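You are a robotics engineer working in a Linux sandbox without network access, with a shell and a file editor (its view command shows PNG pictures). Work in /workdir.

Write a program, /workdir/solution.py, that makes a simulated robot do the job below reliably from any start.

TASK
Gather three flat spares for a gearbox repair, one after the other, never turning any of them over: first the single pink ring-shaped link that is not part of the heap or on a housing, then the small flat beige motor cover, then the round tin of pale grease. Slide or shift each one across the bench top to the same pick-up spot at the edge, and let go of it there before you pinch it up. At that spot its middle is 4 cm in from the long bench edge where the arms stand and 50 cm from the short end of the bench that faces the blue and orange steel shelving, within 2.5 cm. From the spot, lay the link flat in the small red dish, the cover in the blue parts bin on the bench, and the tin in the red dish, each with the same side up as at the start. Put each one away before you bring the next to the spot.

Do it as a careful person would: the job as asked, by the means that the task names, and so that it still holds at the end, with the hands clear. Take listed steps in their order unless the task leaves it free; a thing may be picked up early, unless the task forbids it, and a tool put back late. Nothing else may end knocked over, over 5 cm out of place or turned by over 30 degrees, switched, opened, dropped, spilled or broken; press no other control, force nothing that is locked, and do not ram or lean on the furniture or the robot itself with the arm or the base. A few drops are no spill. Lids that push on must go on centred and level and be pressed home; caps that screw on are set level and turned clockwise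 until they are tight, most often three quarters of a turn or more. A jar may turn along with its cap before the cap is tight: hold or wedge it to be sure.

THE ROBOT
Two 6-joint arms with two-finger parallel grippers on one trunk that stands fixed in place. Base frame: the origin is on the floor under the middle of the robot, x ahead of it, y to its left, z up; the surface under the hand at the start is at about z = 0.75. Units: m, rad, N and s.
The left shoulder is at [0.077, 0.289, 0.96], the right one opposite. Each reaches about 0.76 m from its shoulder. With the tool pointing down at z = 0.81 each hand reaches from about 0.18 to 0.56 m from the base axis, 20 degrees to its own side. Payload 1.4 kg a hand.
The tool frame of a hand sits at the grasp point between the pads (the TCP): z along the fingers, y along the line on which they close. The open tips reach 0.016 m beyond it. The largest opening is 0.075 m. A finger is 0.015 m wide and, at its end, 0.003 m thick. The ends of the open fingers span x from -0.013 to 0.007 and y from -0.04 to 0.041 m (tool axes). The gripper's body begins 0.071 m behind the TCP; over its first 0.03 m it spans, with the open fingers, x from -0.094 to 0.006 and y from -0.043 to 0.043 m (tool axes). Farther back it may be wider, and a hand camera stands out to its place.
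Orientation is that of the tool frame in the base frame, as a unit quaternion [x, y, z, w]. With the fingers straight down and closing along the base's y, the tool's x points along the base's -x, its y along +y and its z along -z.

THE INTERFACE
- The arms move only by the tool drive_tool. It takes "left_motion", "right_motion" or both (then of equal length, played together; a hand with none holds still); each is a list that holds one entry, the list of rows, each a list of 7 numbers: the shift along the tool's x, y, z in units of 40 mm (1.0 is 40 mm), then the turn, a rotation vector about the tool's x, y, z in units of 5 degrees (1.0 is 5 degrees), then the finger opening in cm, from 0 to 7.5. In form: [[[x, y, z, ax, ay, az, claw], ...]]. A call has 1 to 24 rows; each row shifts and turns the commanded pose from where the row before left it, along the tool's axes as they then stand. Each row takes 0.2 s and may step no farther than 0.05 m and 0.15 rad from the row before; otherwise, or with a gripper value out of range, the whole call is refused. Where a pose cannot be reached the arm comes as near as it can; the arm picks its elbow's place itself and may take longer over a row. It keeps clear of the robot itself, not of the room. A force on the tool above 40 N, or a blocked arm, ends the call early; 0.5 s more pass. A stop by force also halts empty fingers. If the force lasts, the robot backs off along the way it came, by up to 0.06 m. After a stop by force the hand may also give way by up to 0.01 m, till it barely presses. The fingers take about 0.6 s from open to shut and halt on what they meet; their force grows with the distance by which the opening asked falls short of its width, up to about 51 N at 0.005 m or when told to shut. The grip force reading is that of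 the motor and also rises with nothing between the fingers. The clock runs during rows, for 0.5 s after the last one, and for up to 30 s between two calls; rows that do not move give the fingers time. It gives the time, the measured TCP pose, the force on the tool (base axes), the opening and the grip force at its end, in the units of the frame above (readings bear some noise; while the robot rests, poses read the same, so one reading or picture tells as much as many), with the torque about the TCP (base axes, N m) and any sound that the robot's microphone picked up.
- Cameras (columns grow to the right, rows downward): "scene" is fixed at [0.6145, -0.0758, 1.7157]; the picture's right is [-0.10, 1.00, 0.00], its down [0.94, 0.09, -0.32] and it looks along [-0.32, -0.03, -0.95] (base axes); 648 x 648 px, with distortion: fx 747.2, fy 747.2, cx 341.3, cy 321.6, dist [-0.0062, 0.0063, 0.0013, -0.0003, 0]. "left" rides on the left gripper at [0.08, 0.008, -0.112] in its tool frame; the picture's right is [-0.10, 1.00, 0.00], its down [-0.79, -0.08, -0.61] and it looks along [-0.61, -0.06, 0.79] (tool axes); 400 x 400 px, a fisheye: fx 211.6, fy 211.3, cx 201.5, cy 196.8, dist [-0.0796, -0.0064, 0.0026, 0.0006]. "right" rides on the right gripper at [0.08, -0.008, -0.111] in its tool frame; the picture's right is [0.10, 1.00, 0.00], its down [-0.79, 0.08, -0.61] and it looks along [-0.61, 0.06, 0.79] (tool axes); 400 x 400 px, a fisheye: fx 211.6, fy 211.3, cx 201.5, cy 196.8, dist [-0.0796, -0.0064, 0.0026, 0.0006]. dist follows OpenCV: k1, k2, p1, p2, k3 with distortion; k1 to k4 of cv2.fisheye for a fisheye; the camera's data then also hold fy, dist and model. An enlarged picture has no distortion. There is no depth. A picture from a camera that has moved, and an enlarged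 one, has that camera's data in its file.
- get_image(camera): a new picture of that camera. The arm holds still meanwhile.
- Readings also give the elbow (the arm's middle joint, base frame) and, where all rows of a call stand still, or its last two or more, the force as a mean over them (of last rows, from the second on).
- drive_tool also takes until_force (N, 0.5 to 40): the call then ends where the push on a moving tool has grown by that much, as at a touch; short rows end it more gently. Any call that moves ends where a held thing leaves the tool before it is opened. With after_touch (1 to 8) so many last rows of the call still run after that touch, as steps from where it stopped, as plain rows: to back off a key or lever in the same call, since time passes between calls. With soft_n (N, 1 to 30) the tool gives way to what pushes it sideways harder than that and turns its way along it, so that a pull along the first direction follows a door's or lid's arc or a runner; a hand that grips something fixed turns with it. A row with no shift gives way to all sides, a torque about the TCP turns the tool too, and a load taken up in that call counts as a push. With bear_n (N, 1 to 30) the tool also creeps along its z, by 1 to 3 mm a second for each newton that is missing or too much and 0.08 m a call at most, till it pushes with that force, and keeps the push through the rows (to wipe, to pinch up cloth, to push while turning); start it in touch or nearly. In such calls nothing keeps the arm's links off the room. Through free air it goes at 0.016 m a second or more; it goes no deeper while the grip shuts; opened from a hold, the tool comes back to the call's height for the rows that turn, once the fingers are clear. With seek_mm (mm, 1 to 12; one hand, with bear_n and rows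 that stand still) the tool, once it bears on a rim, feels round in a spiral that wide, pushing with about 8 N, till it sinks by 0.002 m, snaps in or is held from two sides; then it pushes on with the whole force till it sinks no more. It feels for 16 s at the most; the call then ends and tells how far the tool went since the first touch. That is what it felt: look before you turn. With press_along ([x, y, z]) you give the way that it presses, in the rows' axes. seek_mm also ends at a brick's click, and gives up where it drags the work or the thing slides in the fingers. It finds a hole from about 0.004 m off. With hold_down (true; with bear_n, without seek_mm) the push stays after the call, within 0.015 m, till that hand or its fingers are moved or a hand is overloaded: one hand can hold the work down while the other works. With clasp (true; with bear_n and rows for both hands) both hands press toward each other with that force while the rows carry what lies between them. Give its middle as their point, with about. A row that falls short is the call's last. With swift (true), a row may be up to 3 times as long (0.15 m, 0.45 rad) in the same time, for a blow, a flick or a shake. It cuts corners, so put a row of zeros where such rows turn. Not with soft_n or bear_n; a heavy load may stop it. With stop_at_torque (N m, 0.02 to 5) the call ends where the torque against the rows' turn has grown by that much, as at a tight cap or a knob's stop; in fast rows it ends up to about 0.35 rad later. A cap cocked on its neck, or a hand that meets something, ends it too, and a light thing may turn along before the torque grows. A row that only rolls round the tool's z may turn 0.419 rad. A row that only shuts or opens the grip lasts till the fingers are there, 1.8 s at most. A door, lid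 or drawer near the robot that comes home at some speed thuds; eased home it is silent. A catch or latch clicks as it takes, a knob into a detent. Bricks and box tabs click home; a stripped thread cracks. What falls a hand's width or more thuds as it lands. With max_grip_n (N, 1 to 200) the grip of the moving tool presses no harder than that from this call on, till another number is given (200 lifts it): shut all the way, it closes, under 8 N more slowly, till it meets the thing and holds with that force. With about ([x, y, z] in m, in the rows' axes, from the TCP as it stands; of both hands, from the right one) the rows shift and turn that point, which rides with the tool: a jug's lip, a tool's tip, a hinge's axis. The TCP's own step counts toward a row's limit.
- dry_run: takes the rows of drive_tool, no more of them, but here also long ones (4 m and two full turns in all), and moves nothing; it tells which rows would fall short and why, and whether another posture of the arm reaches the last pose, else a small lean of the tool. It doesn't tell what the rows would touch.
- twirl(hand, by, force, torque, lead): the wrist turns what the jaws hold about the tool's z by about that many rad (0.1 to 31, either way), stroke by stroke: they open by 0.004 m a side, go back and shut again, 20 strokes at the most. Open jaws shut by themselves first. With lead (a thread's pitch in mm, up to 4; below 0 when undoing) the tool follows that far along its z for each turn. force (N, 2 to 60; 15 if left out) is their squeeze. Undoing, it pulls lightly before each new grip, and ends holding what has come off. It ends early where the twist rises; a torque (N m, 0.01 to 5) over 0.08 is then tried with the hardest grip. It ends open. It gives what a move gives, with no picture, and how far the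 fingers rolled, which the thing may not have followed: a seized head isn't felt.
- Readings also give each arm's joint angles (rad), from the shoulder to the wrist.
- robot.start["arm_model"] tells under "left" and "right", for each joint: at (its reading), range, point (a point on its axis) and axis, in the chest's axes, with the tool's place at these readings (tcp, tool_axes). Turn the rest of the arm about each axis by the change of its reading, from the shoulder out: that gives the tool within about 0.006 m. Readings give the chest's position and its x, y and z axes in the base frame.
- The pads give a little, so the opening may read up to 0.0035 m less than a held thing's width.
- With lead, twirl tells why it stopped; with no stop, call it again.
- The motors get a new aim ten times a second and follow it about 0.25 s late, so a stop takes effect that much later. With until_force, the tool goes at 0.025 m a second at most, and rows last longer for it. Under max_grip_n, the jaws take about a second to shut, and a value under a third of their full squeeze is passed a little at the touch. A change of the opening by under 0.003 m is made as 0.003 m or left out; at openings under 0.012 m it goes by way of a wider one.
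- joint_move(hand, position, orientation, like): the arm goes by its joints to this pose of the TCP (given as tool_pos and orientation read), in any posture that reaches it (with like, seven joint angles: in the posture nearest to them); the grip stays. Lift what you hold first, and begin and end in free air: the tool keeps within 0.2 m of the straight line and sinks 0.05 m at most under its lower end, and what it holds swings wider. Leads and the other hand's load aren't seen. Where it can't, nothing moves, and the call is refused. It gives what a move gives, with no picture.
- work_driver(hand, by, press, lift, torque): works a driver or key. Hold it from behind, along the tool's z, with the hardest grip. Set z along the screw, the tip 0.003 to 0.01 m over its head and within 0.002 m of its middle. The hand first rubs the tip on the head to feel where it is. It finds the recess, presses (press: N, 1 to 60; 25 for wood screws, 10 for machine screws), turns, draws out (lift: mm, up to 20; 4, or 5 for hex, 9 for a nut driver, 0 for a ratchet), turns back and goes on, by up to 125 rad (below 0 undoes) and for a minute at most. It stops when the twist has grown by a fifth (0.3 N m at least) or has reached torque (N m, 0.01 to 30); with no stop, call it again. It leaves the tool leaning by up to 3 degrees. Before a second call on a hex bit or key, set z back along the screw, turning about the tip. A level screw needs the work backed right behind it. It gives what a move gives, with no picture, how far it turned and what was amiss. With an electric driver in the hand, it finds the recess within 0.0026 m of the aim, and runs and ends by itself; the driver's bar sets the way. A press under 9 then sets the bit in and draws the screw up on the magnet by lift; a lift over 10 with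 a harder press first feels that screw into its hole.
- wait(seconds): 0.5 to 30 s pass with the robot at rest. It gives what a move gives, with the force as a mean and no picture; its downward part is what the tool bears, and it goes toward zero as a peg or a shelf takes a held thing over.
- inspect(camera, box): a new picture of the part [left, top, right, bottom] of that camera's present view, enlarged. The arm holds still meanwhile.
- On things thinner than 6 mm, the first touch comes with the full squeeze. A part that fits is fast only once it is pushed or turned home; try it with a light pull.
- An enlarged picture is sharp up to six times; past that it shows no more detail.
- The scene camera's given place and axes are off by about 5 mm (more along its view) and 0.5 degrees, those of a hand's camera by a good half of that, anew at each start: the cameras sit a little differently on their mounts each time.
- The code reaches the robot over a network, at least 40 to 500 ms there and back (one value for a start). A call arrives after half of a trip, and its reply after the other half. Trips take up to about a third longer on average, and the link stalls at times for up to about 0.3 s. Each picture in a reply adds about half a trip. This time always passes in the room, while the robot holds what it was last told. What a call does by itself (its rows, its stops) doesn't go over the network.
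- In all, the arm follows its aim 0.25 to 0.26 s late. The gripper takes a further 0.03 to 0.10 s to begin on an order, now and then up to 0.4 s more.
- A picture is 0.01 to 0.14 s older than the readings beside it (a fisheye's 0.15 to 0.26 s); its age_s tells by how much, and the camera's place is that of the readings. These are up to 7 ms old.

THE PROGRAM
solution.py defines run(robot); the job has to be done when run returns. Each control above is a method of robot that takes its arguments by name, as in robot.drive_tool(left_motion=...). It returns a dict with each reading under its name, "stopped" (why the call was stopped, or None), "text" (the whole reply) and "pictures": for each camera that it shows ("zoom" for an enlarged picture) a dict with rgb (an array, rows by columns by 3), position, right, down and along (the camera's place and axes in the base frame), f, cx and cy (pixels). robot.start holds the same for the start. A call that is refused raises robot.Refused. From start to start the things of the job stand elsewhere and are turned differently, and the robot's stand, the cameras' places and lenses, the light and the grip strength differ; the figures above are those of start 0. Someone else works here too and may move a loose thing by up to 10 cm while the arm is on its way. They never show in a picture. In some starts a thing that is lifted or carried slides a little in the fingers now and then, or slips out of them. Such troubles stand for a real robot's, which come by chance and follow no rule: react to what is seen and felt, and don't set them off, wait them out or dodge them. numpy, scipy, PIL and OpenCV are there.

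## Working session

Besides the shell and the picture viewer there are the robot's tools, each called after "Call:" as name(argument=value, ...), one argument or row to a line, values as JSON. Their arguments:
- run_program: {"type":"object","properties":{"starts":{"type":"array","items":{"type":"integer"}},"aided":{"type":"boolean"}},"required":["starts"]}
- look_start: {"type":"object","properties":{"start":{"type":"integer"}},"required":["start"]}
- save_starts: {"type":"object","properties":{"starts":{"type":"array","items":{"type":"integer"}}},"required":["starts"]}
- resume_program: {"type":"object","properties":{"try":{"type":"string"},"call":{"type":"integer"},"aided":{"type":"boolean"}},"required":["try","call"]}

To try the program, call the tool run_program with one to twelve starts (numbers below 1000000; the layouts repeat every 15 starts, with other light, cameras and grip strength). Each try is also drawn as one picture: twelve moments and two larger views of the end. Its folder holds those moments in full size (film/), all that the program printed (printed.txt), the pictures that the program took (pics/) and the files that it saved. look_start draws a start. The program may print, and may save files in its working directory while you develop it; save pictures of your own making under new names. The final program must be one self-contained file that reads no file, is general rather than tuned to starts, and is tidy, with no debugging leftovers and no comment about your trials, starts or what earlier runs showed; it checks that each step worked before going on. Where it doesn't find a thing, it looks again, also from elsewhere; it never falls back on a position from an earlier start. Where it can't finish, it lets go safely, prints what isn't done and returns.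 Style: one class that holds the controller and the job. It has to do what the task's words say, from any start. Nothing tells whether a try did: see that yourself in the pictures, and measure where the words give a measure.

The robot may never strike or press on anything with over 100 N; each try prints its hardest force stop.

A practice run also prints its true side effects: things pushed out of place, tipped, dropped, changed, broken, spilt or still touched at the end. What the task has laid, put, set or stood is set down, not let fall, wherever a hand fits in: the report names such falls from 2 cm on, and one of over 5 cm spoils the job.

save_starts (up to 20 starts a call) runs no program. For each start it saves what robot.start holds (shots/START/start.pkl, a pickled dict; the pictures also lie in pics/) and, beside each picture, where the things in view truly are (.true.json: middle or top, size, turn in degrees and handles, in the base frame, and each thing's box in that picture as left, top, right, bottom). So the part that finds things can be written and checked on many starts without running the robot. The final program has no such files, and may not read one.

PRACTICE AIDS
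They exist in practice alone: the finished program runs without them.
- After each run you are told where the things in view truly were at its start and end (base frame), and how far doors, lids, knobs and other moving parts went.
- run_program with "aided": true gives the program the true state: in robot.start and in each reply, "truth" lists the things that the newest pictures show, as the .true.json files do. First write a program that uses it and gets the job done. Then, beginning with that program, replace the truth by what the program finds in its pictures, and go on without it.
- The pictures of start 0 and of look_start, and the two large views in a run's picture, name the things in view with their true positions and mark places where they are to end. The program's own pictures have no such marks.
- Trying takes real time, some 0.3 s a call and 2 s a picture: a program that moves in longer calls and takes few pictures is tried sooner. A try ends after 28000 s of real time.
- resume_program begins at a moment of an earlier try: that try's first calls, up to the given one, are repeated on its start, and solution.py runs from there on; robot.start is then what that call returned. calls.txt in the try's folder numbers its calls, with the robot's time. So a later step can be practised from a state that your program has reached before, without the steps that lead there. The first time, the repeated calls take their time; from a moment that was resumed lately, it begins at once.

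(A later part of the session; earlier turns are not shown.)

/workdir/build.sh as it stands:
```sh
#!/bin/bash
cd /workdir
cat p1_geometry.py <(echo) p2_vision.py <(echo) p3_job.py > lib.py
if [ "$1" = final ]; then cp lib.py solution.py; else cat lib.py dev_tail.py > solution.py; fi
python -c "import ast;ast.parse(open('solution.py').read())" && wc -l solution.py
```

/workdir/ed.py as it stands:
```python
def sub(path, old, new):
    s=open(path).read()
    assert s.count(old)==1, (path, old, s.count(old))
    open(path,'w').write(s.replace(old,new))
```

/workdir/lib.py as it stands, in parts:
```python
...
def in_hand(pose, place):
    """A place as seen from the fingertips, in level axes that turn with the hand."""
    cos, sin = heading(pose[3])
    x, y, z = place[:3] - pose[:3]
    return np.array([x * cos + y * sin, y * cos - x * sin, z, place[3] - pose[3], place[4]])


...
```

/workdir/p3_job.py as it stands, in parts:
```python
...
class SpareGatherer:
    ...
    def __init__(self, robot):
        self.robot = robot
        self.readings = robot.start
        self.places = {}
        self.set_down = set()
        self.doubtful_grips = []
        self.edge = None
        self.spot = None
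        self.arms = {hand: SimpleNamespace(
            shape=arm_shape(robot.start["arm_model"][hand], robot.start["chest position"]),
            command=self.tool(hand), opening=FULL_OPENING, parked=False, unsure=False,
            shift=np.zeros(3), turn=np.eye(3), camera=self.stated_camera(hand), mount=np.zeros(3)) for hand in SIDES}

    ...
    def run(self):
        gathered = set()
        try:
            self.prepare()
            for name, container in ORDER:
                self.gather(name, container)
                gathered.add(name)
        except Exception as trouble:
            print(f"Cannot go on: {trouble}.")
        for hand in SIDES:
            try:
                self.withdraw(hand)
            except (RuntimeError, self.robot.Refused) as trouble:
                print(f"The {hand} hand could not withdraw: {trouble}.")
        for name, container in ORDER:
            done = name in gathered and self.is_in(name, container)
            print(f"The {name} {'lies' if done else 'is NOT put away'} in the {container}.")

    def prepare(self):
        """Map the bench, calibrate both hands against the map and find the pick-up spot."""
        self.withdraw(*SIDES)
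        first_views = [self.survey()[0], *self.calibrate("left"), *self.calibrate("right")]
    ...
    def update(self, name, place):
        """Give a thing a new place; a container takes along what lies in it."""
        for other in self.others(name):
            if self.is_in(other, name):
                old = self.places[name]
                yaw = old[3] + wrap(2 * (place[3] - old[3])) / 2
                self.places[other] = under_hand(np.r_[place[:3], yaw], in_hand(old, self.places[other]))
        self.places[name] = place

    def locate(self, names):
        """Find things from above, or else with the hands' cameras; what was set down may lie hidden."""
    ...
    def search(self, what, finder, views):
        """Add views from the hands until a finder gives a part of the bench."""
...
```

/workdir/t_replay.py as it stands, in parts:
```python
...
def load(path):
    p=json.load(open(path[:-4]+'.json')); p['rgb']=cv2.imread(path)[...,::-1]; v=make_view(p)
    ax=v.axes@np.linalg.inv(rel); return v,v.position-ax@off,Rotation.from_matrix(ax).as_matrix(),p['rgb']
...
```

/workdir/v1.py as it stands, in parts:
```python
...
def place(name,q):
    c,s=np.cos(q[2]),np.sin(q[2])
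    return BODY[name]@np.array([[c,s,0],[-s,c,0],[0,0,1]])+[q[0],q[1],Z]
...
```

View /tmp/v.png

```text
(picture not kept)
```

```bash
cd /workdir && awk '/== put_away link/{f=1} f{print} /== slide_to_spot cover/{exit}' runs/038_start223/dev.txt | cut -c1-190 | grep -v "survey" | sed -n 18,75p; echo ......; awk '/== put_away tin/{f=1} f{print}' runs/038_start223/dev.txt | cut -c1-190 | tail -32
```

```text
    83 t92 l n1 [295.2 -55.9 756.3 -73 13] lag [1.2 -3.0 6.6] g28.4/0 F [0 0 2]  
    84 t93 l n1 [295.7 -55.5 753.5 -73 13] lag [1.3 -2.5 6.8] g28.4/0 F [-2  2  2]  
    85 t94 l n1 [295.9 -55.4 753.4 -73 13] lag [1.5 -2.2 9.7] g28.4/0 F [-2  3  4]  
    86 t95 l n1 [294.9 -55.9 753.3 -73 13] lag [0.5 -2.4 12.6] g28.1/0 F [-1  2  6]  
    87 t96 l n1 [295.6 -55.6 753.9 -73 13] lag [1.2 -2.1 3.6] g28.4/0 F [0 0 0]  
   touch left dz 2.8
    88 get_image left 
   note link () True [295.4 -51.1 750.0 -88 1] d[-4.6 -5.1] cands 0.85/0.87/0.85 (0.1s)
    89 t97 l n3 [295.0 -56.3 765.3 -73 12] lag [-1.4 1.9 -7.8] g28.4/0 F [ 2 -3 -4]  
    90 t98 l n2 [296.0 -57.0 767.5 -73 12] lag [-0.9 1.0 -0.9] g28.4/0 F [-1  3 -1]  
    91 t99 l n1 [297.4 -57.9 767.2 -73 12] lag [0.7 -0.4 1.8] g28.4/0 F [0 0 2]  
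    92 t100 l n1 [297.5 -58.8 766.2 -73 13] lag [1.7 -2.4 3.8] g28.4/0 F [ 1 -1  1]  
    93 t101 l n1 [295.5 -56.3 762.7 -73 12] lag [0.7 -1.5 3.3] g28.4/0 F [ 1 -1  0]  
    94 t101 l n1 [296.0 -57.7 761.7 -73 13] lag [1.0 -3.1 6.2] g28.4/0 F [-1  3  2]  
    95 t102 l n1 [296.0 -57.9 758.5 -73 13] lag [1.1 -4.2 6.0] g28.4/0 F [0 0 2]  
    96 t103 l n1 [295.7 -56.9 755.7 -73 13] lag [0.8 -4.2 6.2] g28.4/0 F [1 0 2]  
    97 t104 l n1 [295.9 -56.6 753.1 -73 13] lag [1.0 -4.4 6.6] g28.4/0 F [-1  0  2]  
    98 t105 l n1 [295.7 -56.4 750.8 -73 13] lag [0.8 -4.5 7.3] g28.4/0 F [-1  2  3]  
    99 t106 l n1 [296.0 -56.3 750.8 -73 13] lag [1.0 -4.5 10.3] g28.4/0 F [ 0 -1  4]  
    100 t106 l n1 [296.0 -56.2 751.2 -73 13] lag [1.0 -4.4 3.4] g28.4/0 F [ 0 -2  2]  
   touch left dz 0.1
    101 get_image left 
   note link () True [295.8 -51.2 750.0 -89 1] d[-4.2 -5.2] cands 0.91/0.94/0.91 (0.1s)
    102 t109 l n2 [297.6 -56.0 751.9 -73 13] lag [2.6 -4.2 4.1] g14.4/6 F [ 1 -3  0]   |link [300.0 -45.0 752.0] y-101 t2
== carry link
    103 t114 l n24 [484.1 87.8 798.5 0 12] lag [-10.1 -11.2 4.3] g14.4/7 F [-8  3  0]   |link [482.0 92.0 801.0] y-28 t4
    104 t116 l n3 [492.4 96.9 797.3 4 12] lag [-1.9 -2.1 3.1] g14.4/6 F [-5  3  0]   |link [490.0 101.0 799.0] y-25 t4
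    105 get_image scene 
    106 get_image left 
   align left bin,cover,dish d [1.9 -2.2 3.9] shift [-1.8 -2.7 0.3] turn [-1.6  0.7  1.5]
   note dish (0.004,) True [486.5 78.0 750.0 94 1] d[-0.5 -4.0] cands 0.93/1.02/0.93 (0.0s)
    107 t118 l n4 [495.9 98.3 790.0 4 12] lag [-0.3 -1.1 4.0] g0.0/28 F [ 1 -1  0] stopped in row 4 (left hand): the held thing left the tool; the commanded pose is now the measured one  |li
    108 wait 1 
  !! put_away the left hand stopped (stopped in row 4 (left hand): the held thing left the tool; the commanded pose is now the measured one)
== withdraw left right
    109 t122 l n5 [491.7 99.2 843.9 4 11] lag [-4.2 0.9 -11.1] g0.0/28 F [ 3 -1 -2]  
    110 t126 l n17 [247.4 449.0 980.1 0 -1] lag [-2.6 -1.0 -4.9] g74.9/0 F [ 0 -1 -2]  
    111 joint_move left [0.2531037681057128, 0.4521889317812659, 1.0006756674748853] [0.012678036939431937, 0.9998004201325662, 0.014321676940013774, 0.005768609167927729] [-0.56, 0.012, 0.0
== locate
    112 get_image scene 
    113 inspect scene [416, 168, 578, 330] 
   note link () True [489.4 97.0 754.0 -31 -1] d[1.4 -2.0] cands 0.92/1.03/0.92 (0.1s)
== withdraw left right
== locate
    114 get_image scene 
== slide_to_spot cover bin
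......
   note dish (0.004,) True [486.5 78.0 750.0 94 1] d[-0.5 -4.0] cands 0.96/1.02/0.96 (0.1s)
    246 t294 l n2 [490.7 56.0 805.6 -41 28] lag [-0.8 -4.0 3.1] g41.0/7 F [ 1 -1  0]   |tin [491.0 63.0 803.0] y-33 t1
    247 t296 l n4 [489.2 60.7 795.3 -41 28] lag [-2.0 -2.9 4.8] g41.0/7 F [1 0 1]   |tin [489.0 68.0 793.0] y-32 t1
    248 t297 l n3 [490.2 60.4 784.8 -41 28] lag [-1.6 -4.0 4.5] g41.0/8 F [0 0 1]   |tin [490.0 67.0 783.0] y-32 t1
    249 t298 l n2 [490.7 61.2 777.5 -40 28] lag [-1.0 -4.0 4.0] g41.0/7 F [0 0 1]   |tin [491.0 68.0 775.0] y-32 t1
    250 t299 l n2 [490.4 62.4 774.7 -41 28] lag [-1.0 -3.2 5.5] g41.0/8 F [ 0 -1  2]   |tin [490.0 69.0 772.0] y-32 t1
    251 t300 l n1 [490.9 62.1 769.9 -41 28] lag [-0.4 -3.2 4.0] g41.0/8 F [ 5 -3  1]   |link [488.0 99.0 756.0] y-15 t180 |tin [491.0 69.0 768.0] y-32 t1
    252 t301 l n1 [492.0 61.7 769.3 -41 29] lag [1.2 -3.5 6.5] g41.0/7 F [2 0 2]   |link [489.0 99.0 756.0] y-15 t180 |tin [492.0 69.0 767.0] y-32 t0
    253 t302 l n1 [493.2 60.0 768.3 -41 29] lag [3.5 -5.3 8.4] g41.4/8 F [ 2 -1  4]   |link [490.0 98.0 756.0] y-14 t177 |tin [493.0 69.0 767.0] y-32 t3
    254 t302 l n1 [494.4 59.3 767.7 -41 30] lag [6.5 -7.1 10.8] g41.0/8 F [ 3 -2  3]   |link [490.0 98.0 757.0] y-14 t173 |tin [494.0 68.0 766.0] y-32 t7
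    255 t303 l n1 [494.0 59.8 768.3 -41 30] lag [6.1 -6.6 3.6] g41.0/7 F [ 5 -2  0]   |link [490.0 99.0 756.0] y-15 t179
== release left
    256 t304 l n1 [493.4 58.7 768.2 -41 30] lag [-0.6 -1.1 -0.1] g41.0/8 F [-1  0  1]   |link [490.0 99.0 755.0] y-15 t179 |tin [493.0 68.0 766.0] y-32 t7
    257 t305 l n2 [492.5 58.7 766.8 -41 30] lag [-1.5 -1.2 -1.5] g47.2/0 F [1 0 1]   |link [490.0 99.0 756.0] y-15 t175 |tin [492.0 68.0 766.0] y-32 t5
    258 t307 l n5 [493.5 57.4 794.0 -41 30] lag [-3.6 0.9 -11.1] g47.2/0 F [ 0  0 -2]  
    259 t308 l n2 [493.4 57.5 794.4 -41 30] lag [-3.7 0.9 -10.6] g59.0/0 F [-1  0 -2]  
    260 t309 l n1 [492.4 57.9 798.7 -41 30] lag [-4.7 1.3 -11.3] g59.0/0 F [ 1  0 -3]  
    261 get_image left 
   align left bin,dish,edge d [0.6 4.1 0.5] shift [-3.2 -0.4 0.1] turn [-0.6  3.4  0.8]
   note tin () True [493.8 58.6 754.0 7 1] d[1.8 -9.4] cands 0.89/1.06/0.89 (0.0s)
== withdraw left right
    262 t311 l n4 [493.9 61.6 843.7 -41 30] lag [-3.7 1.0 -11.3] g59.0/0 F [ 0  1 -2]  
    263 t315 l n18 [254.0 446.4 983.7 -0 0] lag [4.0 -3.6 -1.3] g74.9/0 F [-2 -2 -3]  
== locate
    264 get_image scene 
    265 inspect scene [416, 168, 578, 330] 
   note link () True [491.0 97.6 754.0 -28 -1] d[1.0 -1.4] cands 0.80/1.03/0.80 (0.1s)
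    266 inspect scene [416, 168, 578, 330] 
   note tin () True [491.5 63.7 754.0 102 1] d[-0.5 -4.3] cands 0.98/1.02/0.98 (0.0s)
   survey bin[553.8 -242.7 750.0 88 1] d[-1.2 -4.7] link[491.0 97.6 754.0 -28 -1] d[1.0 -1.4] cover[541.7 -252.6 754.0 2 1] d[-1.3 -5.6] tin[491.5 63.7 754.0 102 1] d[-0.5 -4.3] dish[486.5 7
== withdraw left
== withdraw right
```

```bash
cd /workdir && cat > t_slips.py <<'E'
import pickle,glob,os,numpy as np
NAME={'crank link':'link','motor cover':'cover','grease tin':'tin'}
n=0; tot={}
for run in sorted(glob.glob('runs/0*')):
    if not os.path.exists(run+'/log.pkl'): continue
    L=pickle.load(open(run+'/log.pkl','rb'))
    if not L[0][2].get('truth'): continue
    n+=1; T={}; up={}; t=0; lifts={}; hist={}
    for i,(nm,k,r) in enumerate(L):
        t=r.get('time_s',t); old=dict(T)
        for x in r.get('truth') or []:
            if x['name'] in NAME and 'centre' in x: T[NAME[x['name']]]=np.r_[x['centre'],x.get('tilt',0)]
        for s,v in T.items():
            z=v[2]-{'link':.752,'cover':.756,'tin':.76}[s]
            if z>.011 and s not in up: up[s]=t
            if z<.006 and s in up and 'left the tool' not in str(r.get('stopped')): tot.setdefault(s,[]).append(t-up.pop(s))
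        if 'left the tool' in str(r.get('stopped')):
            h='left' if 'left_motion' in k else 'right'; p=np.array(r[h+'_tool_pos'])
            s=min(old,key=lambda s:np.linalg.norm(old[s][:3]-L[max(j for j in range(i) if h+'_tool_pos' in L[j][2])][2][h+'_tool_pos']))
            later=[np.r_[x['centre'],x.get('tilt',0)] for _,_,q in L[i:i+8] for x in q.get('truth') or [] if NAME.get(x['name'])==s and 'centre' in x]
            print(run[5:],i,s,'z before',round((old[s][2]-.75)*1000),'tool z',round((p[2]-.766)*1000),'rows',len(k[h+'_motion'][0]),r['stopped'][11:17],'aloft s',round(t-up.pop(s,t),1),'->',later and np.round(later[-1]*[1000,1000,1000,1]).astype(int))
print(n,'tries',{s:(len(v),round(float(np.median(v)),1)) for s,v in tot.items()})
E
python t_slips.py
```

```text
Traceback (most recent call last):
  File "/workdir/t_slips.py", line 7, in <module>
    if not L[0][2].get('truth'): continue
           ~~~~^^^
IndexError: tuple index out of range
```

```bash
cd /workdir && sed -i "s/if not L\[0\]\[2\].get('truth'): continue/if len(L[0])!=3 or not L[0][2].get('truth'): continue/" t_slips.py && python t_slips.py; grep -l "left the tool" runs/0{25,34,37}*/printed.txt
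```

```text
runs/025_start1014/printed.txt
runs/034_start1021/printed.txt
runs/034_start1023/printed.txt
runs/037_start1029/printed.txt
runs/037_start1037/printed.txtTraceback (most recent call last):
  File "/workdir/t_slips.py", line 7, in <module>
    if len(L[0])!=3 or not L[0][2].get('truth'): continue
                           ^^^^^^^^^^^
AttributeError: 'NoneType' object has no attribute 'get'
```

```bash
cd /workdir && sed -i "s/if len(L\[0\])!=3 or not L\[0\]\[2\].get('truth'): continue/if len(L[0])!=3 or not (L[0][2] or {}).get('truth'): continue/" t_slips.py && python t_slips.py
```

```text
013_start2 73 link z before 2 tool z 27 rows 24 row 10 aloft s 0.0 -> [ 319 -101  752    0]
015_start12 216 tin z before 10 tool z 31 rows 23 row 8  aloft s 0.0 -> [283 -42 760   0]
017_start23 214 link z before 50 tool z 50 rows 7 row 5  aloft s 1.9 -> [459 124 756   0]
017_start28 159 cover z before 7 tool z 24 rows 24 row 11 aloft s 0.0 -> [358 -87 756   0]
018_start15 219 tin z before 10 tool z 24 rows 24 row 7  aloft s 0.0 -> [298 -92 760   0]
020_start73 243 tin z before 10 tool z 27 rows 24 row 7  aloft s 0.0 -> [292 -40 760   0]
020_start77 240 tin z before 10 tool z 28 rows 24 row 8  aloft s 0.0 -> [375 -21 760   0]
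020_start77 285 tin z before 10 tool z 26 rows 24 row 12 aloft s 0.0 -> [389 -24 760   0]
022_start97 78 link z before 49 tool z 42 rows 4 row 4  aloft s 3.2 -> [471  68 756   0]
022_start98 146 cover z before 6 tool z 36 rows 24 row 9  aloft s 0.0 -> [274 -63 756   0]
023_start136 265 tin z before 10 tool z 31 rows 23 row 11 aloft s 0.0 -> [366 -33 760   0]
023_start151 112 link z before 2 tool z 24 rows 24 row 7  aloft s 0.0 -> [315 -16 752   0]
024_start165 94 link z before 2 tool z 12 rows 23 row 3  aloft s 0.0 -> [ 296 -103  752    0]
024_start165 304 tin z before 10 tool z 25 rows 24 row 7  aloft s 0.0 -> [305 -94 760   0]
024_start170 160 cover z before 7 tool z 46 rows 24 row 16 aloft s 0.0 -> [348 -44 756   0]
024_start171 87 link z before 2 tool z 21 rows 23 row 7  aloft s 0.0 -> [368   3 752   0]
024_start171 308 tin z before 10 tool z 32 rows 24 row 6  aloft s 0.0 -> [343   5 760   0]
024_start175 139 cover z before 6 tool z 5 rows 2 row 2  aloft s 0.0 -> [259 -11 756   0]
024_start178 242 tin z before 10 tool z 31 rows 24 row 13 aloft s 0.0 -> [364  -9 760   0]
024_start179 112 link z before 33 tool z 26 rows 3 row 3  aloft s 6.4 -> [427  42 756   0]
029_start182 122 link z before 2 tool z 4 rows 2 row 2  aloft s 0.0 -> [358 -49 752   0]
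029_start188 301 cover z before 6 tool z -1 rows 2 row 2  aloft s 0.0 -> [ 258 -147  756    0]
029_start189 291 link z before 2 tool z 22 rows 24 row 14 aloft s 0.0 -> [363  41 752   0]
029_start189 555 cover z before 7 tool z 3 rows 2 row 2  aloft s 0.0 -> [291 -10 756   0]
036_start204 100 link z before 2 tool z 17 rows 24 row 3  aloft s 0.0 -> [297   8 752   0]
036_start205 126 cover z before 6 tool z 6 rows 2 row 2  aloft s 0.0 -> [263  34 756   0]
036_start210 91 link z before 2 tool z 49 rows 23 row 17 aloft s 0.0 -> [398 -48 752   0]
038_start223 107 link z before 49 tool z 40 rows 4 row 4  aloft s 4.2 -> [488  99 755 177]
162 tries {'link': (137, 10.3), 'cover': (132, 18.0), 'tin': (130, 10.8)}
```

```bash
cd /workdir && python - <<'E'
import glob,re,collections
bad=0;n=0;fin=0
for f in sorted(glob.glob('runs/0*/dev.txt')):
    if f[5:8]<'021': continue
    s=[];prev=''
    for l in open(f):
        if re.match(r'\s+\d+ (get_image|inspect)',l): prev=l.split()[1][0]+l.split()[2][0]
        m=re.search(r'note link \S+ True \[\S+ \S+ (\S+) \S+ (-?1)\]',l)
        if m: s.append((prev,m[1][:3],int(m[2])))
    if not s: continue
    n+=1
    if len({x[2] for x in s})>1:
        bad+=1; fin+=s[0][2]!=s[-1][2]; print(f[5:-8],' '.join(f'{a}{"D" if z=="754" else ""}{"+" if k>0 else "-"}' for a,z,k in s))
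print(n,bad,fin)
E
```

```text
022_start101 is+ gr+ gr+ gr+ gl+ gl+ gl+ glD- isD+ glD+
038_start219 is+ gl+ gl+ gl+ is+ gl+ gl+ gl+ gl+ glD+ isD+ glD- isD+
038_start223 is+ gr+ gr+ gr+ is+ gl+ gl+ gl+ gl+ isD- glD- isD-
98 3 1
```

```bash
cd /workdir && python - <<'E'
from ed import sub
sub('p3_job.py','''        self.set_down = set()
''','''        self.first_sides = {}
        self.set_down = set()
''')
sub('p3_job.py','''in the {container}.")

    def prepare''','''in the {container}.")
            if done and self.places[name][4] != self.first_sides[name]:
                print(f"The {name} does NOT have the same side up as at the start.")

    def prepare''')
sub('p3_job.py','''in_hand(old, self.places[other]))
        self.places[name] = place
''','''in_hand(old, self.places[other]))
        self.places[name] = place
        self.first_sides.setdefault(name, place[4])
''')
E
./build.sh dev; grep -v "survey\|withdraw" runs/038_start218/dev.txt | sed -n '/== slide_to_spot link/,/!! slide/p' | head -60 | cut -c1-170 | sed -n '1,9p;18,60p' | sed '/!! slide/q'; echo ....; grep -v "survey\|withdraw" runs/038_start220/dev.txt | sed -n '/== slide_to_spot link/,/== locate/p' | sed '/== locate/q' | cut -c1-150 | tail -36
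```

```text
1448 solution.py
== slide_to_spot link dish
   plan_slide right [373.3 -93.2 751.9 127 -20] cost 6.5 path [312.2 -71.3 751.9 112 -20] [251.1 -49.4 751.9 97 -20] (2.6s)
    29 t46 r n24 [355.7 -146.5 875.8 108 0] lag [-17.6 -53.3 88.9] g27.7/0 F [2 1 1]  
    30 t48 r n8 [376.2 -91.9 793.1 127 -19] lag [3.0 1.3 6.2] g27.7/0 F [1 0 1]  
    31 get_image scene 
    32 get_image right 
   align right bin,link,dish,edge d [4.7 -18.1 -2.8] shift [-0.8 -8.9 -2.7] turn [-0.1  1.  -4.9]
   note bin (0.004,) True [511.4 -133.7 750.0 5 1] d[0.4 6.3] cands 0.95/0.90/0.95 (0.0s)
   note link (0.004,) True [369.8 -85.8 750.0 -79 1] d[-0.2 5.2] cands 0.95/1.06/0.95 (0.2s)
    37 t57 r n2 [367.6 -92.6 770.6 127 -20] lag [3.0 -0.1 5.6] g27.7/0 F [-1 -1  1]  
    38 t58 r n1 [366.9 -92.7 767.1 126 -20] lag [2.8 0.1 5.1] g27.7/0 F [1 0 1]  
    39 t59 r n1 [366.6 -92.6 764.6 127 -20] lag [2.7 0.5 5.6] g27.7/0 F [-1 -1  1]  
    40 t60 r n1 [367.0 -94.3 761.9 126 -20] lag [-0.6 -0.9 3.9] g27.7/0 F [-2 -2  2]  
    41 t61 r n1 [368.9 -93.6 761.9 126 -20] lag [-2.1 -0.8 4.9] g27.7/0 F [-2 -3  1]  
    42 t62 r n2 [371.8 -92.1 757.7 126 -20] lag [-1.5 0.4 4.0] g27.7/0 F [-3 -2  1]  
    43 t64 r n1 [373.1 -92.5 754.8 126 -20] lag [-0.7 0.7 4.1] g27.7/0 F [-1 -2  2]  
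    44 t65 r n1 [373.6 -92.6 754.1 126 -20] lag [0.0 0.9 6.4] g27.7/0 F [-3 -2  2]  
    45 t66 r n1 [373.4 -92.2 753.9 126 -20] lag [0.3 1.6 9.2] g27.7/0 F [-3 -3  6]  
    46 t67 r n1 [373.6 -92.3 753.8 126 -20] lag [1.0 2.1 12.1] g27.7/0 F [-2 -1  5]  
    47 t68 r n1 [373.5 -92.6 754.4 126 -20] lag [0.9 1.9 3.6] g27.7/0 F [1 3 1]  
   touch right dz 2.5
    48 get_image right 
   note link () True [369.2 -85.2 750.0 -80 1] d[-0.8 5.8] cands 0.89/1.04/0.89 (0.2s)
    49 t72 r n2 [373.6 -92.3 752.7 127 -20] lag [1.3 1.7 4.4] g0.0/0 F [0 0 1]   |link [379.0 -98.0 752.0] y-97 t0
  !! pinch the fingers do not hold it
  !! slide_to_spot the fingers do not hold it
....
    56 get_image right 
   note link () True [342.2 -160.0 750.0 -29 1] d[-0.8 7.0] cands 0.94/1.02/0.94 (0.1s)
    57 t68 r n2 [348.8 -163.4 751.5 -17 18] lag [3.2 0.6 3.1] g14.3/7 F [2 2 3]   |link [343.0 -170.0 752.0] y-48 t0
    58 t69 r n1 [348.9 -163.4 751.5 -17 18] lag [0.1 0.0 1.0] g14.3/7 F [-1  0  1]  
    59 t70 r n2 [346.0 -152.6 751.7 -10 17] lag [0.7 -1.6 1.7] g14.3/7 F [-2 -1  2]   |link [340.0 -161.0 752.0] y-41 t0
    60 t71 r n2 [345.2 -139.8 751.7 -2 17] lag [2.5 -1.9 2.2] g14.3/7 F [-3 -2  2]   |link [339.0 -149.0 752.0] y-33 t0
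    61 t72 r n2 [341.9 -127.5 751.7 5 18] lag [3.1 -1.6 2.7] g14.3/7 F [-2 -2  4]   |link [335.0 -138.0 752.0] y-26 t0
    62 t74 r n2 [340.1 -116.0 752.2 13 18] lag [3.8 -1.2 3.7] g14.3/7 F [2 1 1]   |link [333.0 -127.0 752.0] y-19 t0
    63 get_image right  |link [334.0 -126.0 752.0] y-18 t0
   align right dish,cover,tin,bin,edge d [-3.8 -5.5 5.4] shift [-3.1 10.0 8.4] turn [-0.6 -2.4  1.7]
    64 t75 r n2 [336.7 -106.0 757.4 20 18] lag [3.1 -2.4 4.2] g14.3/7 F [-2 -2  3]   |link [333.0 -113.0 752.0] y-11 t0
    65 t76 r n2 [337.3 -94.1 757.3 28 18] lag [5.1 -3.2 4.6] g14.3/7 F [-2 -2  5]   |link [334.0 -101.0 752.0] y-3 t0
    66 t78 r n2 [333.6 -81.5 757.4 35 18] lag [5.4 -3.0 4.9] g14.3/8 F [-3 -2  3]   |link [331.0 -90.0 752.0] y5 t1
    67 t79 r n2 [329.7 -75.5 757.9 43 19] lag [13.5 2.3 5.6] g14.3/7 F [6 1 1]   |link [327.0 -84.0 752.0] y12 t2
    68 t80 r n2 [314.7 -77.3 757.6 51 19] lag [11.8 4.9 3.7] g14.3/7 F [ 0 -1  1]   |link [313.0 -86.0 752.0] y20 t1
    69 get_image right 
   align right dish,cover,tin,bin,edge d [0.7 1.7 0.1] shift [-2.3 11.7 8.5] turn [-0.2 -3.5  1.5]
    70 t82 r n2 [302.4 -78.1 757.9 58 19] lag [11.1 5.8 2.4] g14.3/7 F [3 2 0]   |link [300.0 -89.0 752.0] y28 t1
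    71 t83 r n2 [287.7 -80.1 758.4 65 18] lag [8.1 3.9 1.5] g14.3/8 F [3 2 1]   |link [286.0 -92.0 752.0] y35 t1
    72 t84 r n2 [277.2 -79.0 758.4 73 18] lag [9.2 2.0 1.8] g14.3/7 F [2 2 0]   |link [276.0 -91.0 752.0] y43 t1
    73 t85 r n2 [268.3 -75.4 758.8 81 18] lag [12.0 2.9 1.6] g14.3/7 F [2 0 1]   |link [268.0 -88.0 752.0] y50 t2
    74 t86 r n2 [251.7 -76.3 759.2 88 17] lag [7.1 1.9 0.7] g14.3/7 F [ 3  2 -2]   |link [252.0 -89.0 752.0] y58 t1
    75 get_image right 
   align right dish,cover,edge d [3.1 -6.5 -1.1] shift [0.8 5.2 7.4] turn [1.5 0.1 2.2]
    76 t88 r n1 [248.2 -76.3 758.0 88 17] lag [3.6 1.0 2.1] g14.3/7 F [1 0 3]   |link [244.0 -81.0 752.0] y58 t4
    77 t89 r n1 [248.2 -76.3 757.8 88 17] lag [0.3 0.1 4.0] g14.3/7 F [-3 -3  6]  
    78 t90 r n1 [248.5 -76.5 757.8 88 17] lag [-2.8 -1.1 5.9] g14.3/7 F [-5 -4  8]  
    79 t91 r n1 [248.8 -76.5 757.8 88 17] lag [-5.6 -2.3 7.7] g14.3/8 F [-5 -4  9]  
== release right
    80 t92 r n1 [247.9 -76.0 758.3 88 16] lag [-0.8 0.5 0.5] g14.3/7 F [2 2 1]  
    81 t93 r n2 [252.4 -75.7 758.6 88 17] lag [3.6 0.9 0.8] g28.2/0 F [3 1 0]   |link [244.0 -81.0 752.0] y57 t0
    82 t95 r n5 [245.7 -81.1 792.4 87 16] lag [-0.3 -3.4 -3.4] g28.3/0 F [ 3  2 -4]  
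    83 t96 r n2 [245.8 -81.5 793.0 87 16] lag [-0.2 -3.8 -2.8] g40.3/0 F [ 0 -1 -2]  
    84 t98 r n4 [246.4 -81.0 853.3 87 16] lag [0.4 -3.3 -1.7] g40.3/0 F [ 2  3 -2]  
    85 t102 r n16 [249.4 -447.7 984.4 0 0] lag [-0.6 2.3 -0.6] g75.0/0 F [-3  2 -2]  
== locate
```

Call:
run_program(
  starts=[225,226,227,228,229,230,231,232,233,234,235,236],
  aided=true,
)

```text
start 225: the program ran to its end; ended at 305 s after 264 calls; force stops 0; side effects: none; picture: runs/039_start225/film.png
truly, at the start (base frame, m): crank link middle [0.416, -0.078, 0.752], turned 80.0 degrees; bare bench strip top [0.395, 0.25, 0.75], turned 90.0 degrees; reject dish top [0.484, 0.013, 0.754], turned 74.0 degrees; motor cover middle [0.291, -0.013, 0.756], turned -152.0 degrees; pin bin top [0.555, -0.252, 0.754], turned 93.0 degrees; grease tin middle [0.35, 0.065, 0.76], turned -95.0 degrees; reject dish middle [0.484, 0.013, 0.762], turned 74.0 degrees; pin bin middle [0.555, -0.252, 0.787], turned 93.0 degrees; marker pen middle [0.66, -0.02, 0.759], turned 102.0 degrees
truly, at the end (base frame, m): crank link middle [0.474, -0.007, 0.756], turned 134.0 degrees; bare bench strip top [0.395, 0.25, 0.75], turned 90.0 degrees; reject dish top [0.484, 0.013, 0.754], turned 74.0 degrees; motor cover middle [0.513, -0.256, 0.76], turned -177.0 degrees; pin bin top [0.555, -0.252, 0.754], turned 93.0 degrees; grease tin middle [0.489, 0.028, 0.764], turned 67.0 degrees; pin bin middle [0.555, -0.252, 0.787], turned 93.0 degrees; bare housing middle [0.611, 0.396, 0.761], turned 81.0 degrees
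truly, parts that move: count key slides from 0 (shut) to 2 (open) mm: -0 at the start, -0 to -0 on the way, -0 at the end; zero key slides from 0 (shut) to 2 (open) mm: -0 at the start, -0 to -0 on the way, -0 at the end; contact arm turns from -4 (shut) to 100 (open) degrees: 100 at the start, 100 to 100 on the way, 100 at the end
Trouble with the cover: the hand's camera does not see it.
The link lies in the dish.
The cover lies in the bin.
The tin lies in the dish.

start 226: the program ran to its end; ended at 332 s after 301 calls; force stops 0; side effects: none; picture: runs/039_start226/film.png
truly, at the start (base frame, m): crank link middle [0.449, -0.081, 0.752], turned 90.0 degrees; bare bench strip top [0.395, 0.3, 0.75], turned 90.0 degrees; reject dish top [0.488, -0.008, 0.754], turned -75.0 degrees; motor cover middle [0.39, -0.049, 0.756], turned -35.0 degrees; pin bin top [0.535, -0.21, 0.754], turned 101.0 degrees; grease tin middle [0.322, 0.156, 0.76], turned 157.0 degrees; pin bin middle [0.535, -0.21, 0.787], turned 101.0 degrees; reject dish middle [0.488, -0.008, 0.762], turned -75.0 degrees; rubber stamp middle [0.7, -0.32, 0.789], turned -180.0 degrees; ink pad middle [0.625, -0.425, 0.758], turned 90.0 degrees
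truly, at the end (base frame, m): crank link middle [0.49, -0.027, 0.756], turned 2.0 degrees; bare bench strip top [0.395, 0.3, 0.75], turned 90.0 degrees; reject dish top [0.489, -0.006, 0.754], turned -74.0 degrees; motor cover middle [0.494, -0.22, 0.76], turned -169.0 degrees; pin bin top [0.535, -0.21, 0.754], turned 101.0 degrees; grease tin middle [0.483, 0.002, 0.764], turned 135.0 degrees; pin bin middle [0.535, -0.21, 0.787], turned 101.0 degrees; bare housing middle [0.611, 0.446, 0.761], turned 81.0 degrees
truly, parts that move: count key slides from 0 (shut) to 2 (open) mm: -0 at the start, -0 to -0 on the way, -0 at the end; contact arm turns from -4 (shut) to 100 (open) degrees: 100 at the start, 100 to 100 on the way, 100 at the end
The link lies in the dish.
The cover lies in the bin.
The tin lies in the dish.

start 227: the program ran to its end; ended at 398 s after 267 calls; force stops 0; side effects: none; picture: runs/039_start227/film.png
truly, at the start (base frame, m): crank link middle [0.466, -0.073, 0.752], turned -53.0 degrees; bare bench strip top [0.445, 0.3, 0.75], turned 90.0 degrees; reject dish top [0.535, 0.091, 0.754], turned 3.0 degrees; motor cover middle [0.383, 0.011, 0.756], turned -143.0 degrees; pin bin top [0.606, -0.209, 0.754], turned 1.0 degrees; grease tin middle [0.385, 0.112, 0.76], turned -42.0 degrees; pin bin middle [0.606, -0.209, 0.787], turned 1.0 degrees; reject dish middle [0.535, 0.091, 0.762], turned 3.0 degrees
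truly, at the end (base frame, m): crank link middle [0.512, 0.094, 0.756], turned 65.0 degrees; bare bench strip top [0.445, 0.3, 0.75], turned 90.0 degrees; reject dish top [0.536, 0.091, 0.754], turned 3.0 degrees; motor cover middle [0.578, -0.219, 0.76], turned -178.0 degrees; pin bin top [0.606, -0.209, 0.754], turned 1.0 degrees; grease tin middle [0.55, 0.093, 0.764], turned -64.0 degrees
truly, parts that move: count key slides from 0 (shut) to 2 (open) mm: -0 at the start, -0 to -0 on the way, -0 at the end; zero key slides from 0 (shut) to 2 (open) mm: -0 at the start, -0 to -0 on the way, -0 at the end; contact arm turns from -4 (shut) to 100 (open) degrees: 100 at the start, 100 to 100 on the way, 100 at the end
The link lies in the dish.
The cover lies in the bin.
The tin lies in the dish.

start 228: the program ran to its end; ended at 306 s after 256 calls; force stops 0; side effects: none; picture: runs/039_start228/film.png
truly, at the start (base frame, m): crank link middle [0.313, -0.159, 0.752], turned -90.0 degrees; bare bench strip top [0.345, 0.25, 0.75], turned 90.0 degrees; reject dish top [0.426, -0.05, 0.754], turned 170.0 degrees; motor cover middle [0.257, 0.021, 0.756], turned -39.0 degrees; pin bin top [0.484, -0.285, 0.754], turned -74.0 degrees; grease tin middle [0.289, 0.094, 0.76], turned -31.0 degrees; pin bin middle [0.484, -0.285, 0.787], turned -74.0 degrees; reject dish middle [0.426, -0.05, 0.762], turned 170.0 degrees; marker pen middle [0.61, -0.02, 0.759], turned 102.0 degrees; rubber stamp middle [0.65, -0.37, 0.789], turned -180.0 degrees; ink pad middle [0.575, -0.475, 0.758], turned 90.0 degrees
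truly, at the end (base frame, m): crank link middle [0.45, -0.058, 0.756], turned -128.0 degrees; bare bench strip top [0.345, 0.25, 0.75], turned 90.0 degrees; reject dish top [0.426, -0.05, 0.754], turned 170.0 degrees; motor cover middle [0.434, -0.3, 0.76], turned 15.0 degrees; pin bin top [0.484, -0.285, 0.754], turned -74.0 degrees; grease tin middle [0.417, -0.049, 0.764], turned 89.0 degrees; pin bin middle [0.484, -0.285, 0.787], turned -74.0 degrees; bare housing middle [0.561, 0.396, 0.761], turned 81.0 degrees; ink pad middle [0.575, -0.475, 0.758], turned 90.0 degrees
truly, parts that move: count key slides from 0 (shut) to 2 (open) mm: -0 at the start, -0 to -0 on the way, -0 at the end; zero key slides from 0 (shut) to 2 (open) mm: -0 at the start, -0 to -0 on the way, -0 at the end; contact arm turns from -4 (shut) to 100 (open) degrees: 100 at the start, 100 to 100 on the way, 100 at the end
The link lies in the dish.
The cover lies in the bin.
The tin lies in the dish.

start 229: the program ran to its end; ended at 368 s after 288 calls; force stops 0; side effects: none; picture: runs/039_start229/film.png
truly, at the start (base frame, m): crank link middle [0.362, -0.142, 0.752], turned -179.0 degrees; bare bench strip top [0.345, 0.3, 0.75], turned 90.0 degrees; reject dish top [0.427, 0.019, 0.754], turned 58.0 degrees; motor cover middle [0.266, 0.013, 0.756], turned 40.0 degrees; pin bin top [0.508, -0.19, 0.754], turned -5.0 degrees; grease tin middle [0.316, 0.084, 0.76], turned 87.0 degrees; reject dish middle [0.427, 0.019, 0.762], turned 58.0 degrees; pin bin middle [0.508, -0.19, 0.787], turned -5.0 degrees; marker pen middle [0.61, 0.03, 0.759], turned 102.0 degrees
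truly, at the end (base frame, m): crank link middle [0.41, 0.0, 0.756], turned 119.0 degrees; bare bench strip top [0.345, 0.3, 0.75], turned 90.0 degrees; reject dish top [0.427, 0.019, 0.754], turned 58.0 degrees; motor cover middle [0.501, -0.243, 0.76], turned 85.0 degrees; pin bin top [0.508, -0.19, 0.754], turned -5.0 degrees; grease tin middle [0.427, 0.028, 0.764], turned -67.0 degrees; bare housing middle [0.561, 0.446, 0.761], turned 81.0 degrees; ink pad middle [0.575, -0.425, 0.758], turned 90.0 degrees; pin bin middle [0.508, -0.19, 0.787], turned -5.0 degrees
truly, parts that move: count key slides from 0 (shut) to 2 (open) mm: -0 at the start, -0 to -0 on the way, -0 at the end; zero key slides from 0 (shut) to 2 (open) mm: -0 at the start, -0 to -0 on the way, -0 at the end; contact arm turns from -4 (shut) to 100 (open) degrees: 100 at the start, 100 to 100 on the way, 100 at the end
The link lies in the dish.
The cover lies in the bin.
The tin lies in the dish.

start 230: the program ran to its end; ended at 358 s after 255 calls; force stops 0; side effects: none; picture: runs/039_start230/film.png
truly, at the start (base frame, m): crank link middle [0.371, -0.053, 0.752], turned -104.0 degrees; bare bench strip top [0.345, 0.35, 0.75], turned 90.0 degrees; reject dish top [0.45, 0.075, 0.754], turned 62.0 degrees; motor cover middle [0.232, 0.078, 0.756], turned -60.0 degrees; pin bin top [0.564, -0.122, 0.754], turned 112.0 degrees; grease tin middle [0.314, 0.101, 0.76], turned -28.0 degrees; reject dish middle [0.45, 0.075, 0.762], turned 62.0 degrees; pin bin middle [0.564, -0.122, 0.787], turned 112.0 degrees; marker pen middle [0.61, 0.08, 0.759], turned 102.0 degrees; rubber stamp middle [0.65, -0.27, 0.789], turned -180.0 degrees; ink pad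 middle [0.575, -0.375, 0.758], turned 90.0 degrees
truly, at the end (base frame, m): crank link middle [0.469, 0.095, 0.756], turned -58.0 degrees; bare bench strip top [0.345, 0.35, 0.75], turned 90.0 degrees; reject dish top [0.451, 0.077, 0.754], turned 62.0 degrees; motor cover middle [0.526, -0.139, 0.76], turned -158.0 degrees; pin bin top [0.564, -0.122, 0.754], turned 112.0 degrees; grease tin middle [0.445, 0.07, 0.764], turned 40.0 degrees; bare housing middle [0.561, 0.496, 0.761], turned 81.0 degrees; ink pad middle [0.575, -0.375, 0.758], turned 90.0 degrees
truly, parts that move: count key slides from 0 (shut) to 2 (open) mm: -0 at the start, -0 to -0 on the way, -0 at the end; zero key slides from 0 (shut) to 2 (open) mm: -0 at the start, -0 to -0 on the way, -0 at the end
The link lies in the dish.
The cover lies in the bin.
The tin lies in the dish.

start 231: the program ran to its end; ended at 483 s after 381 calls; force stops 0; side effects: none; picture: runs/039_start231/film.png
truly, at the start (base frame, m): crank link middle [0.477, 0.057, 0.752], turned -47.0 degrees; bare bench strip top [0.445, 0.35, 0.75], turned 90.0 degrees; reject dish top [0.555, 0.071, 0.754], turned -179.0 degrees; motor cover middle [0.391, 0.071, 0.756], turned 20.0 degrees; pin bin top [0.637, -0.109, 0.754], turned 100.0 degrees; grease tin middle [0.419, 0.226, 0.76], turned -130.0 degrees; reject dish middle [0.555, 0.071, 0.762], turned -179.0 degrees; pin bin middle [0.637, -0.109, 0.787], turned 100.0 degrees
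truly, at the end (base frame, m): crank link middle [0.533, 0.073, 0.756], turned 78.0 degrees; bare bench strip top [0.445, 0.35, 0.75], turned 90.0 degrees; reject dish top [0.556, 0.071, 0.754], turned -179.0 degrees; motor cover middle [0.583, -0.133, 0.76], turned 11.0 degrees; pin bin top [0.637, -0.109, 0.754], turned 100.0 degrees; grease tin middle [0.57, 0.071, 0.764], turned -59.0 degrees
truly, parts that move: count key slides from 0 (shut) to 2 (open) mm: -0 at the start, -0 to -0 on the way, -0 at the end; zero key slides from 0 (shut) to 2 (open) mm: -0 at the start, -0 to -0 on the way, -0 at the end; contact arm turns from -4 (shut) to 100 (open) degrees: 100 at the start, 100 to 100 on the way, 100 at the end
Trouble with the link: the fingers do not hold it.
The link lies in the dish.
The cover lies in the bin.
The tin lies in the dish.

start 232: the program ran to its end; ended at 306 s after 271 calls; force stops 0; side effects: none; picture: runs/039_start232/film.png
truly, at the start (base frame, m): crank link middle [0.436, -0.006, 0.752], turned 150.0 degrees; bare bench strip top [0.395, 0.3, 0.75], turned 90.0 degrees; reject dish top [0.494, 0.077, 0.754], turned 21.0 degrees; motor cover middle [0.339, 0.055, 0.756], turned -74.0 degrees; pin bin top [0.615, -0.157, 0.754], turned 97.0 degrees; grease tin middle [0.334, 0.164, 0.76], turned 25.0 degrees; reject dish middle [0.494, 0.077, 0.762], turned 21.0 degrees; pin bin middle [0.615, -0.157, 0.787], turned 97.0 degrees; marker pen middle [0.66, 0.03, 0.759], turned 102.0 degrees
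truly, at the end (base frame, m): crank link middle [0.472, 0.072, 0.756], turned 83.0 degrees; bare bench strip top [0.395, 0.3, 0.75], turned 90.0 degrees; reject dish top [0.494, 0.077, 0.754], turned 21.0 degrees; motor cover middle [0.572, -0.163, 0.76], turned -172.0 degrees; pin bin top [0.615, -0.157, 0.754], turned 97.0 degrees; grease tin middle [0.504, 0.083, 0.764], turned 52.0 degrees; bare housing middle [0.611, 0.446, 0.761], turned 81.0 degrees
truly, parts that move: count key slides from 0 (shut) to 2 (open) mm: -0 at the start, -0 to -0 on the way, -0 at the end; zero key slides from 0 (shut) to 2 (open) mm: -0 at the start, -0 to -0 on the way, -0 at the end; contact arm turns from -4 (shut) to 100 (open) degrees: 100 at the start, 100 to 100 on the way, 100 at the end
The link lies in the dish.
The cover lies in the bin.
The tin lies in the dish.

start 233: the program ran to its end; ended at 395 s after 333 calls; force stops 0; side effects: none; picture: runs/039_start233/film.png
truly, at the start (base frame, m): crank link middle [0.37, -0.091, 0.752], turned -95.0 degrees; bare bench strip top [0.345, 0.3, 0.75], turned 90.0 degrees; reject dish top [0.455, 0.132, 0.754], turned 29.0 degrees; motor cover middle [0.265, 0.083, 0.756], turned 77.0 degrees; pin bin top [0.511, -0.14, 0.754], turned -84.0 degrees; grease tin middle [0.312, 0.195, 0.76], turned 73.0 degrees; reject dish middle [0.455, 0.132, 0.762], turned 29.0 degrees; pin bin middle [0.511, -0.14, 0.787], turned -84.0 degrees; marker pen middle [0.61, 0.03, 0.759], turned 102.0 degrees; bare housing middle [0.561, 0.446, 0.761], turned 81.0 degrees; rubber stamp middle [0.65, -0.32, 0.789], turned -180.0 degrees
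truly, at the end (base frame, m): crank link middle [0.479, 0.142, 0.756], turned -90.0 degrees; bare bench strip top [0.345, 0.3, 0.75], turned 90.0 degrees; reject dish top [0.455, 0.132, 0.754], turned 29.0 degrees; motor cover middle [0.472, -0.147, 0.76], turned 6.0 degrees; pin bin top [0.511, -0.14, 0.754], turned -84.0 degrees; grease tin middle [0.445, 0.129, 0.764], turned 87.0 degrees; bare housing middle [0.561, 0.446, 0.761], turned 81.0 degrees; ink pad middle [0.575, -0.425, 0.758], turned 90.0 degrees
truly, parts that move: zero key slides from 0 (shut) to 2 (open) mm: -0 at the start, -0 to -0 on the way, -0 at the end
Trouble with the link: it is no longer at the spot.
The link lies in the dish.
The cover lies in the bin.
The tin lies in the dish.

start 234: the program ran to its end; ended at 385 s after 322 calls; force stops 0; side effects: none; picture: runs/039_start234/film.png
truly, at the start (base frame, m): crank link middle [0.45, 0.001, 0.752], turned 6.0 degrees; bare bench strip top [0.395, 0.35, 0.75], turned 90.0 degrees; reject dish top [0.493, 0.095, 0.754], turned 114.0 degrees; motor cover middle [0.403, 0.184, 0.756], turned 95.0 degrees; pin bin top [0.603, -0.123, 0.754], turned -106.0 degrees; grease tin middle [0.396, 0.282, 0.76], turned 78.0 degrees; reject dish middle [0.493, 0.095, 0.762], turned 114.0 degrees; pin bin middle [0.603, -0.123, 0.787], turned -106.0 degrees
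truly, at the end (base frame, m): crank link middle [0.5, 0.073, 0.756], turned 174.0 degrees; bare bench strip top [0.395, 0.35, 0.75], turned 90.0 degrees; reject dish top [0.493, 0.095, 0.754], turned 113.0 degrees; motor cover middle [0.552, -0.108, 0.76], turned -17.0 degrees; pin bin top [0.603, -0.123, 0.754], turned -106.0 degrees; grease tin middle [0.488, 0.111, 0.764], turned -172.0 degrees; bare housing middle [0.611, 0.496, 0.761], turned 81.0 degrees
truly, parts that move: contact arm turns from -4 (shut) to 100 (open) degrees: 100 at the start, 100 to 100 on the way, 100 at the end
The link lies in the dish.
The cover lies in the bin.
The tin lies in the dish.

start 235: the program ran to its end; ended at 445 s after 316 calls; force stops 0; side effects: none; picture: runs/039_start235/film.png
truly, at the start (base frame, m): crank link middle [0.344, -0.166, 0.752], turned -48.0 degrees; bare bench strip top [0.345, 0.25, 0.75], turned 90.0 degrees; reject dish top [0.471, -0.06, 0.754], turned -33.0 degrees; motor cover middle [0.262, 0.037, 0.756], turned 87.0 degrees; pin bin top [0.509, -0.246, 0.754], turned -80.0 degrees; grease tin middle [0.325, 0.059, 0.76], turned 105.0 degrees; pin bin middle [0.509, -0.246, 0.787], turned -80.0 degrees; reject dish middle [0.471, -0.06, 0.762], turned -33.0 degrees; marker pen middle [0.61, -0.02, 0.759], turned 102.0 degrees; rubber stamp middle [0.65, -0.37, 0.789], turned -180.0 degrees; ink pad middle [0.575, -0.475, 0.758], turned 90.0 degrees
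truly, at the end (base frame, m): crank link middle [0.491, -0.077, 0.756], turned -153.0 degrees; bare bench strip top [0.345, 0.25, 0.75], turned 90.0 degrees; reject dish top [0.473, -0.061, 0.754], turned -33.0 degrees; motor cover middle [0.476, -0.254, 0.76], turned 10.0 degrees; pin bin top [0.509, -0.246, 0.754], turned -80.0 degrees; grease tin middle [0.461, -0.056, 0.764], turned 60.0 degrees; bare housing middle [0.561, 0.396, 0.761], turned 81.0 degrees; pin bin middle [0.509, -0.246, 0.787], turned -80.0 degrees; ink pad middle [0.575, -0.475, 0.758], turned 90.0 degrees; bare housing middle [0.559, 0.648, 0.761], turned 94.0 degrees; screw tray middle [0.615, 0.525, 0.758], turned 93.0 degrees
truly, parts that move: zero key slides from 0 (shut) to 2 (open) mm: -0 at the start, -0 to -0 on the way, -0 at the end
Trouble with the link: it is not between the fingers.
The link lies in the dish.
The cover lies in the bin.
The tin lies in the dish.

start 236: the program ran to its end; ended at 360 s after 287 calls; force stops 0; side effects: none; picture: runs/039_start236/film.png
truly, at the start (base frame, m): crank link middle [0.442, -0.117, 0.752], turned -162.0 degrees; bare bench strip top [0.395, 0.25, 0.75], turned 90.0 degrees; reject dish top [0.505, 0.048, 0.754], turned -85.0 degrees; motor cover middle [0.412, -0.05, 0.756], turned 125.0 degrees; pin bin top [0.594, -0.228, 0.754], turned 75.0 degrees; grease tin middle [0.39, 0.17, 0.76], turned 144.0 degrees; reject dish middle [0.505, 0.048, 0.762], turned -85.0 degrees; pin bin middle [0.594, -0.228, 0.787], turned 75.0 degrees
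truly, at the end (base frame, m): crank link middle [0.513, 0.073, 0.756], turned -24.0 degrees; bare bench strip top [0.395, 0.25, 0.75], turned 90.0 degrees; reject dish top [0.505, 0.048, 0.754], turned -85.0 degrees; motor cover middle [0.549, -0.219, 0.76], turned -14.0 degrees; pin bin top [0.594, -0.228, 0.754], turned 75.0 degrees; grease tin middle [0.508, 0.038, 0.764], turned -85.0 degrees; bare housing middle [0.611, 0.396, 0.761], turned 81.0 degrees
truly, parts that move: zero key slides from 0 (shut) to 2 (open) mm: -0 at the start, -0 to -0 on the way, -0 at the end; count key slides from 0 (shut) to 2 (open) mm: -0 at the start, -0 to -0 on the way, -0 at the end; contact arm turns from -4 (shut) to 100 (open) degrees: 100 at the start, 100 to 100 on the way, 100 at the end
The link lies in the dish.
The cover lies in the bin.
The tin lies in the dish.
```

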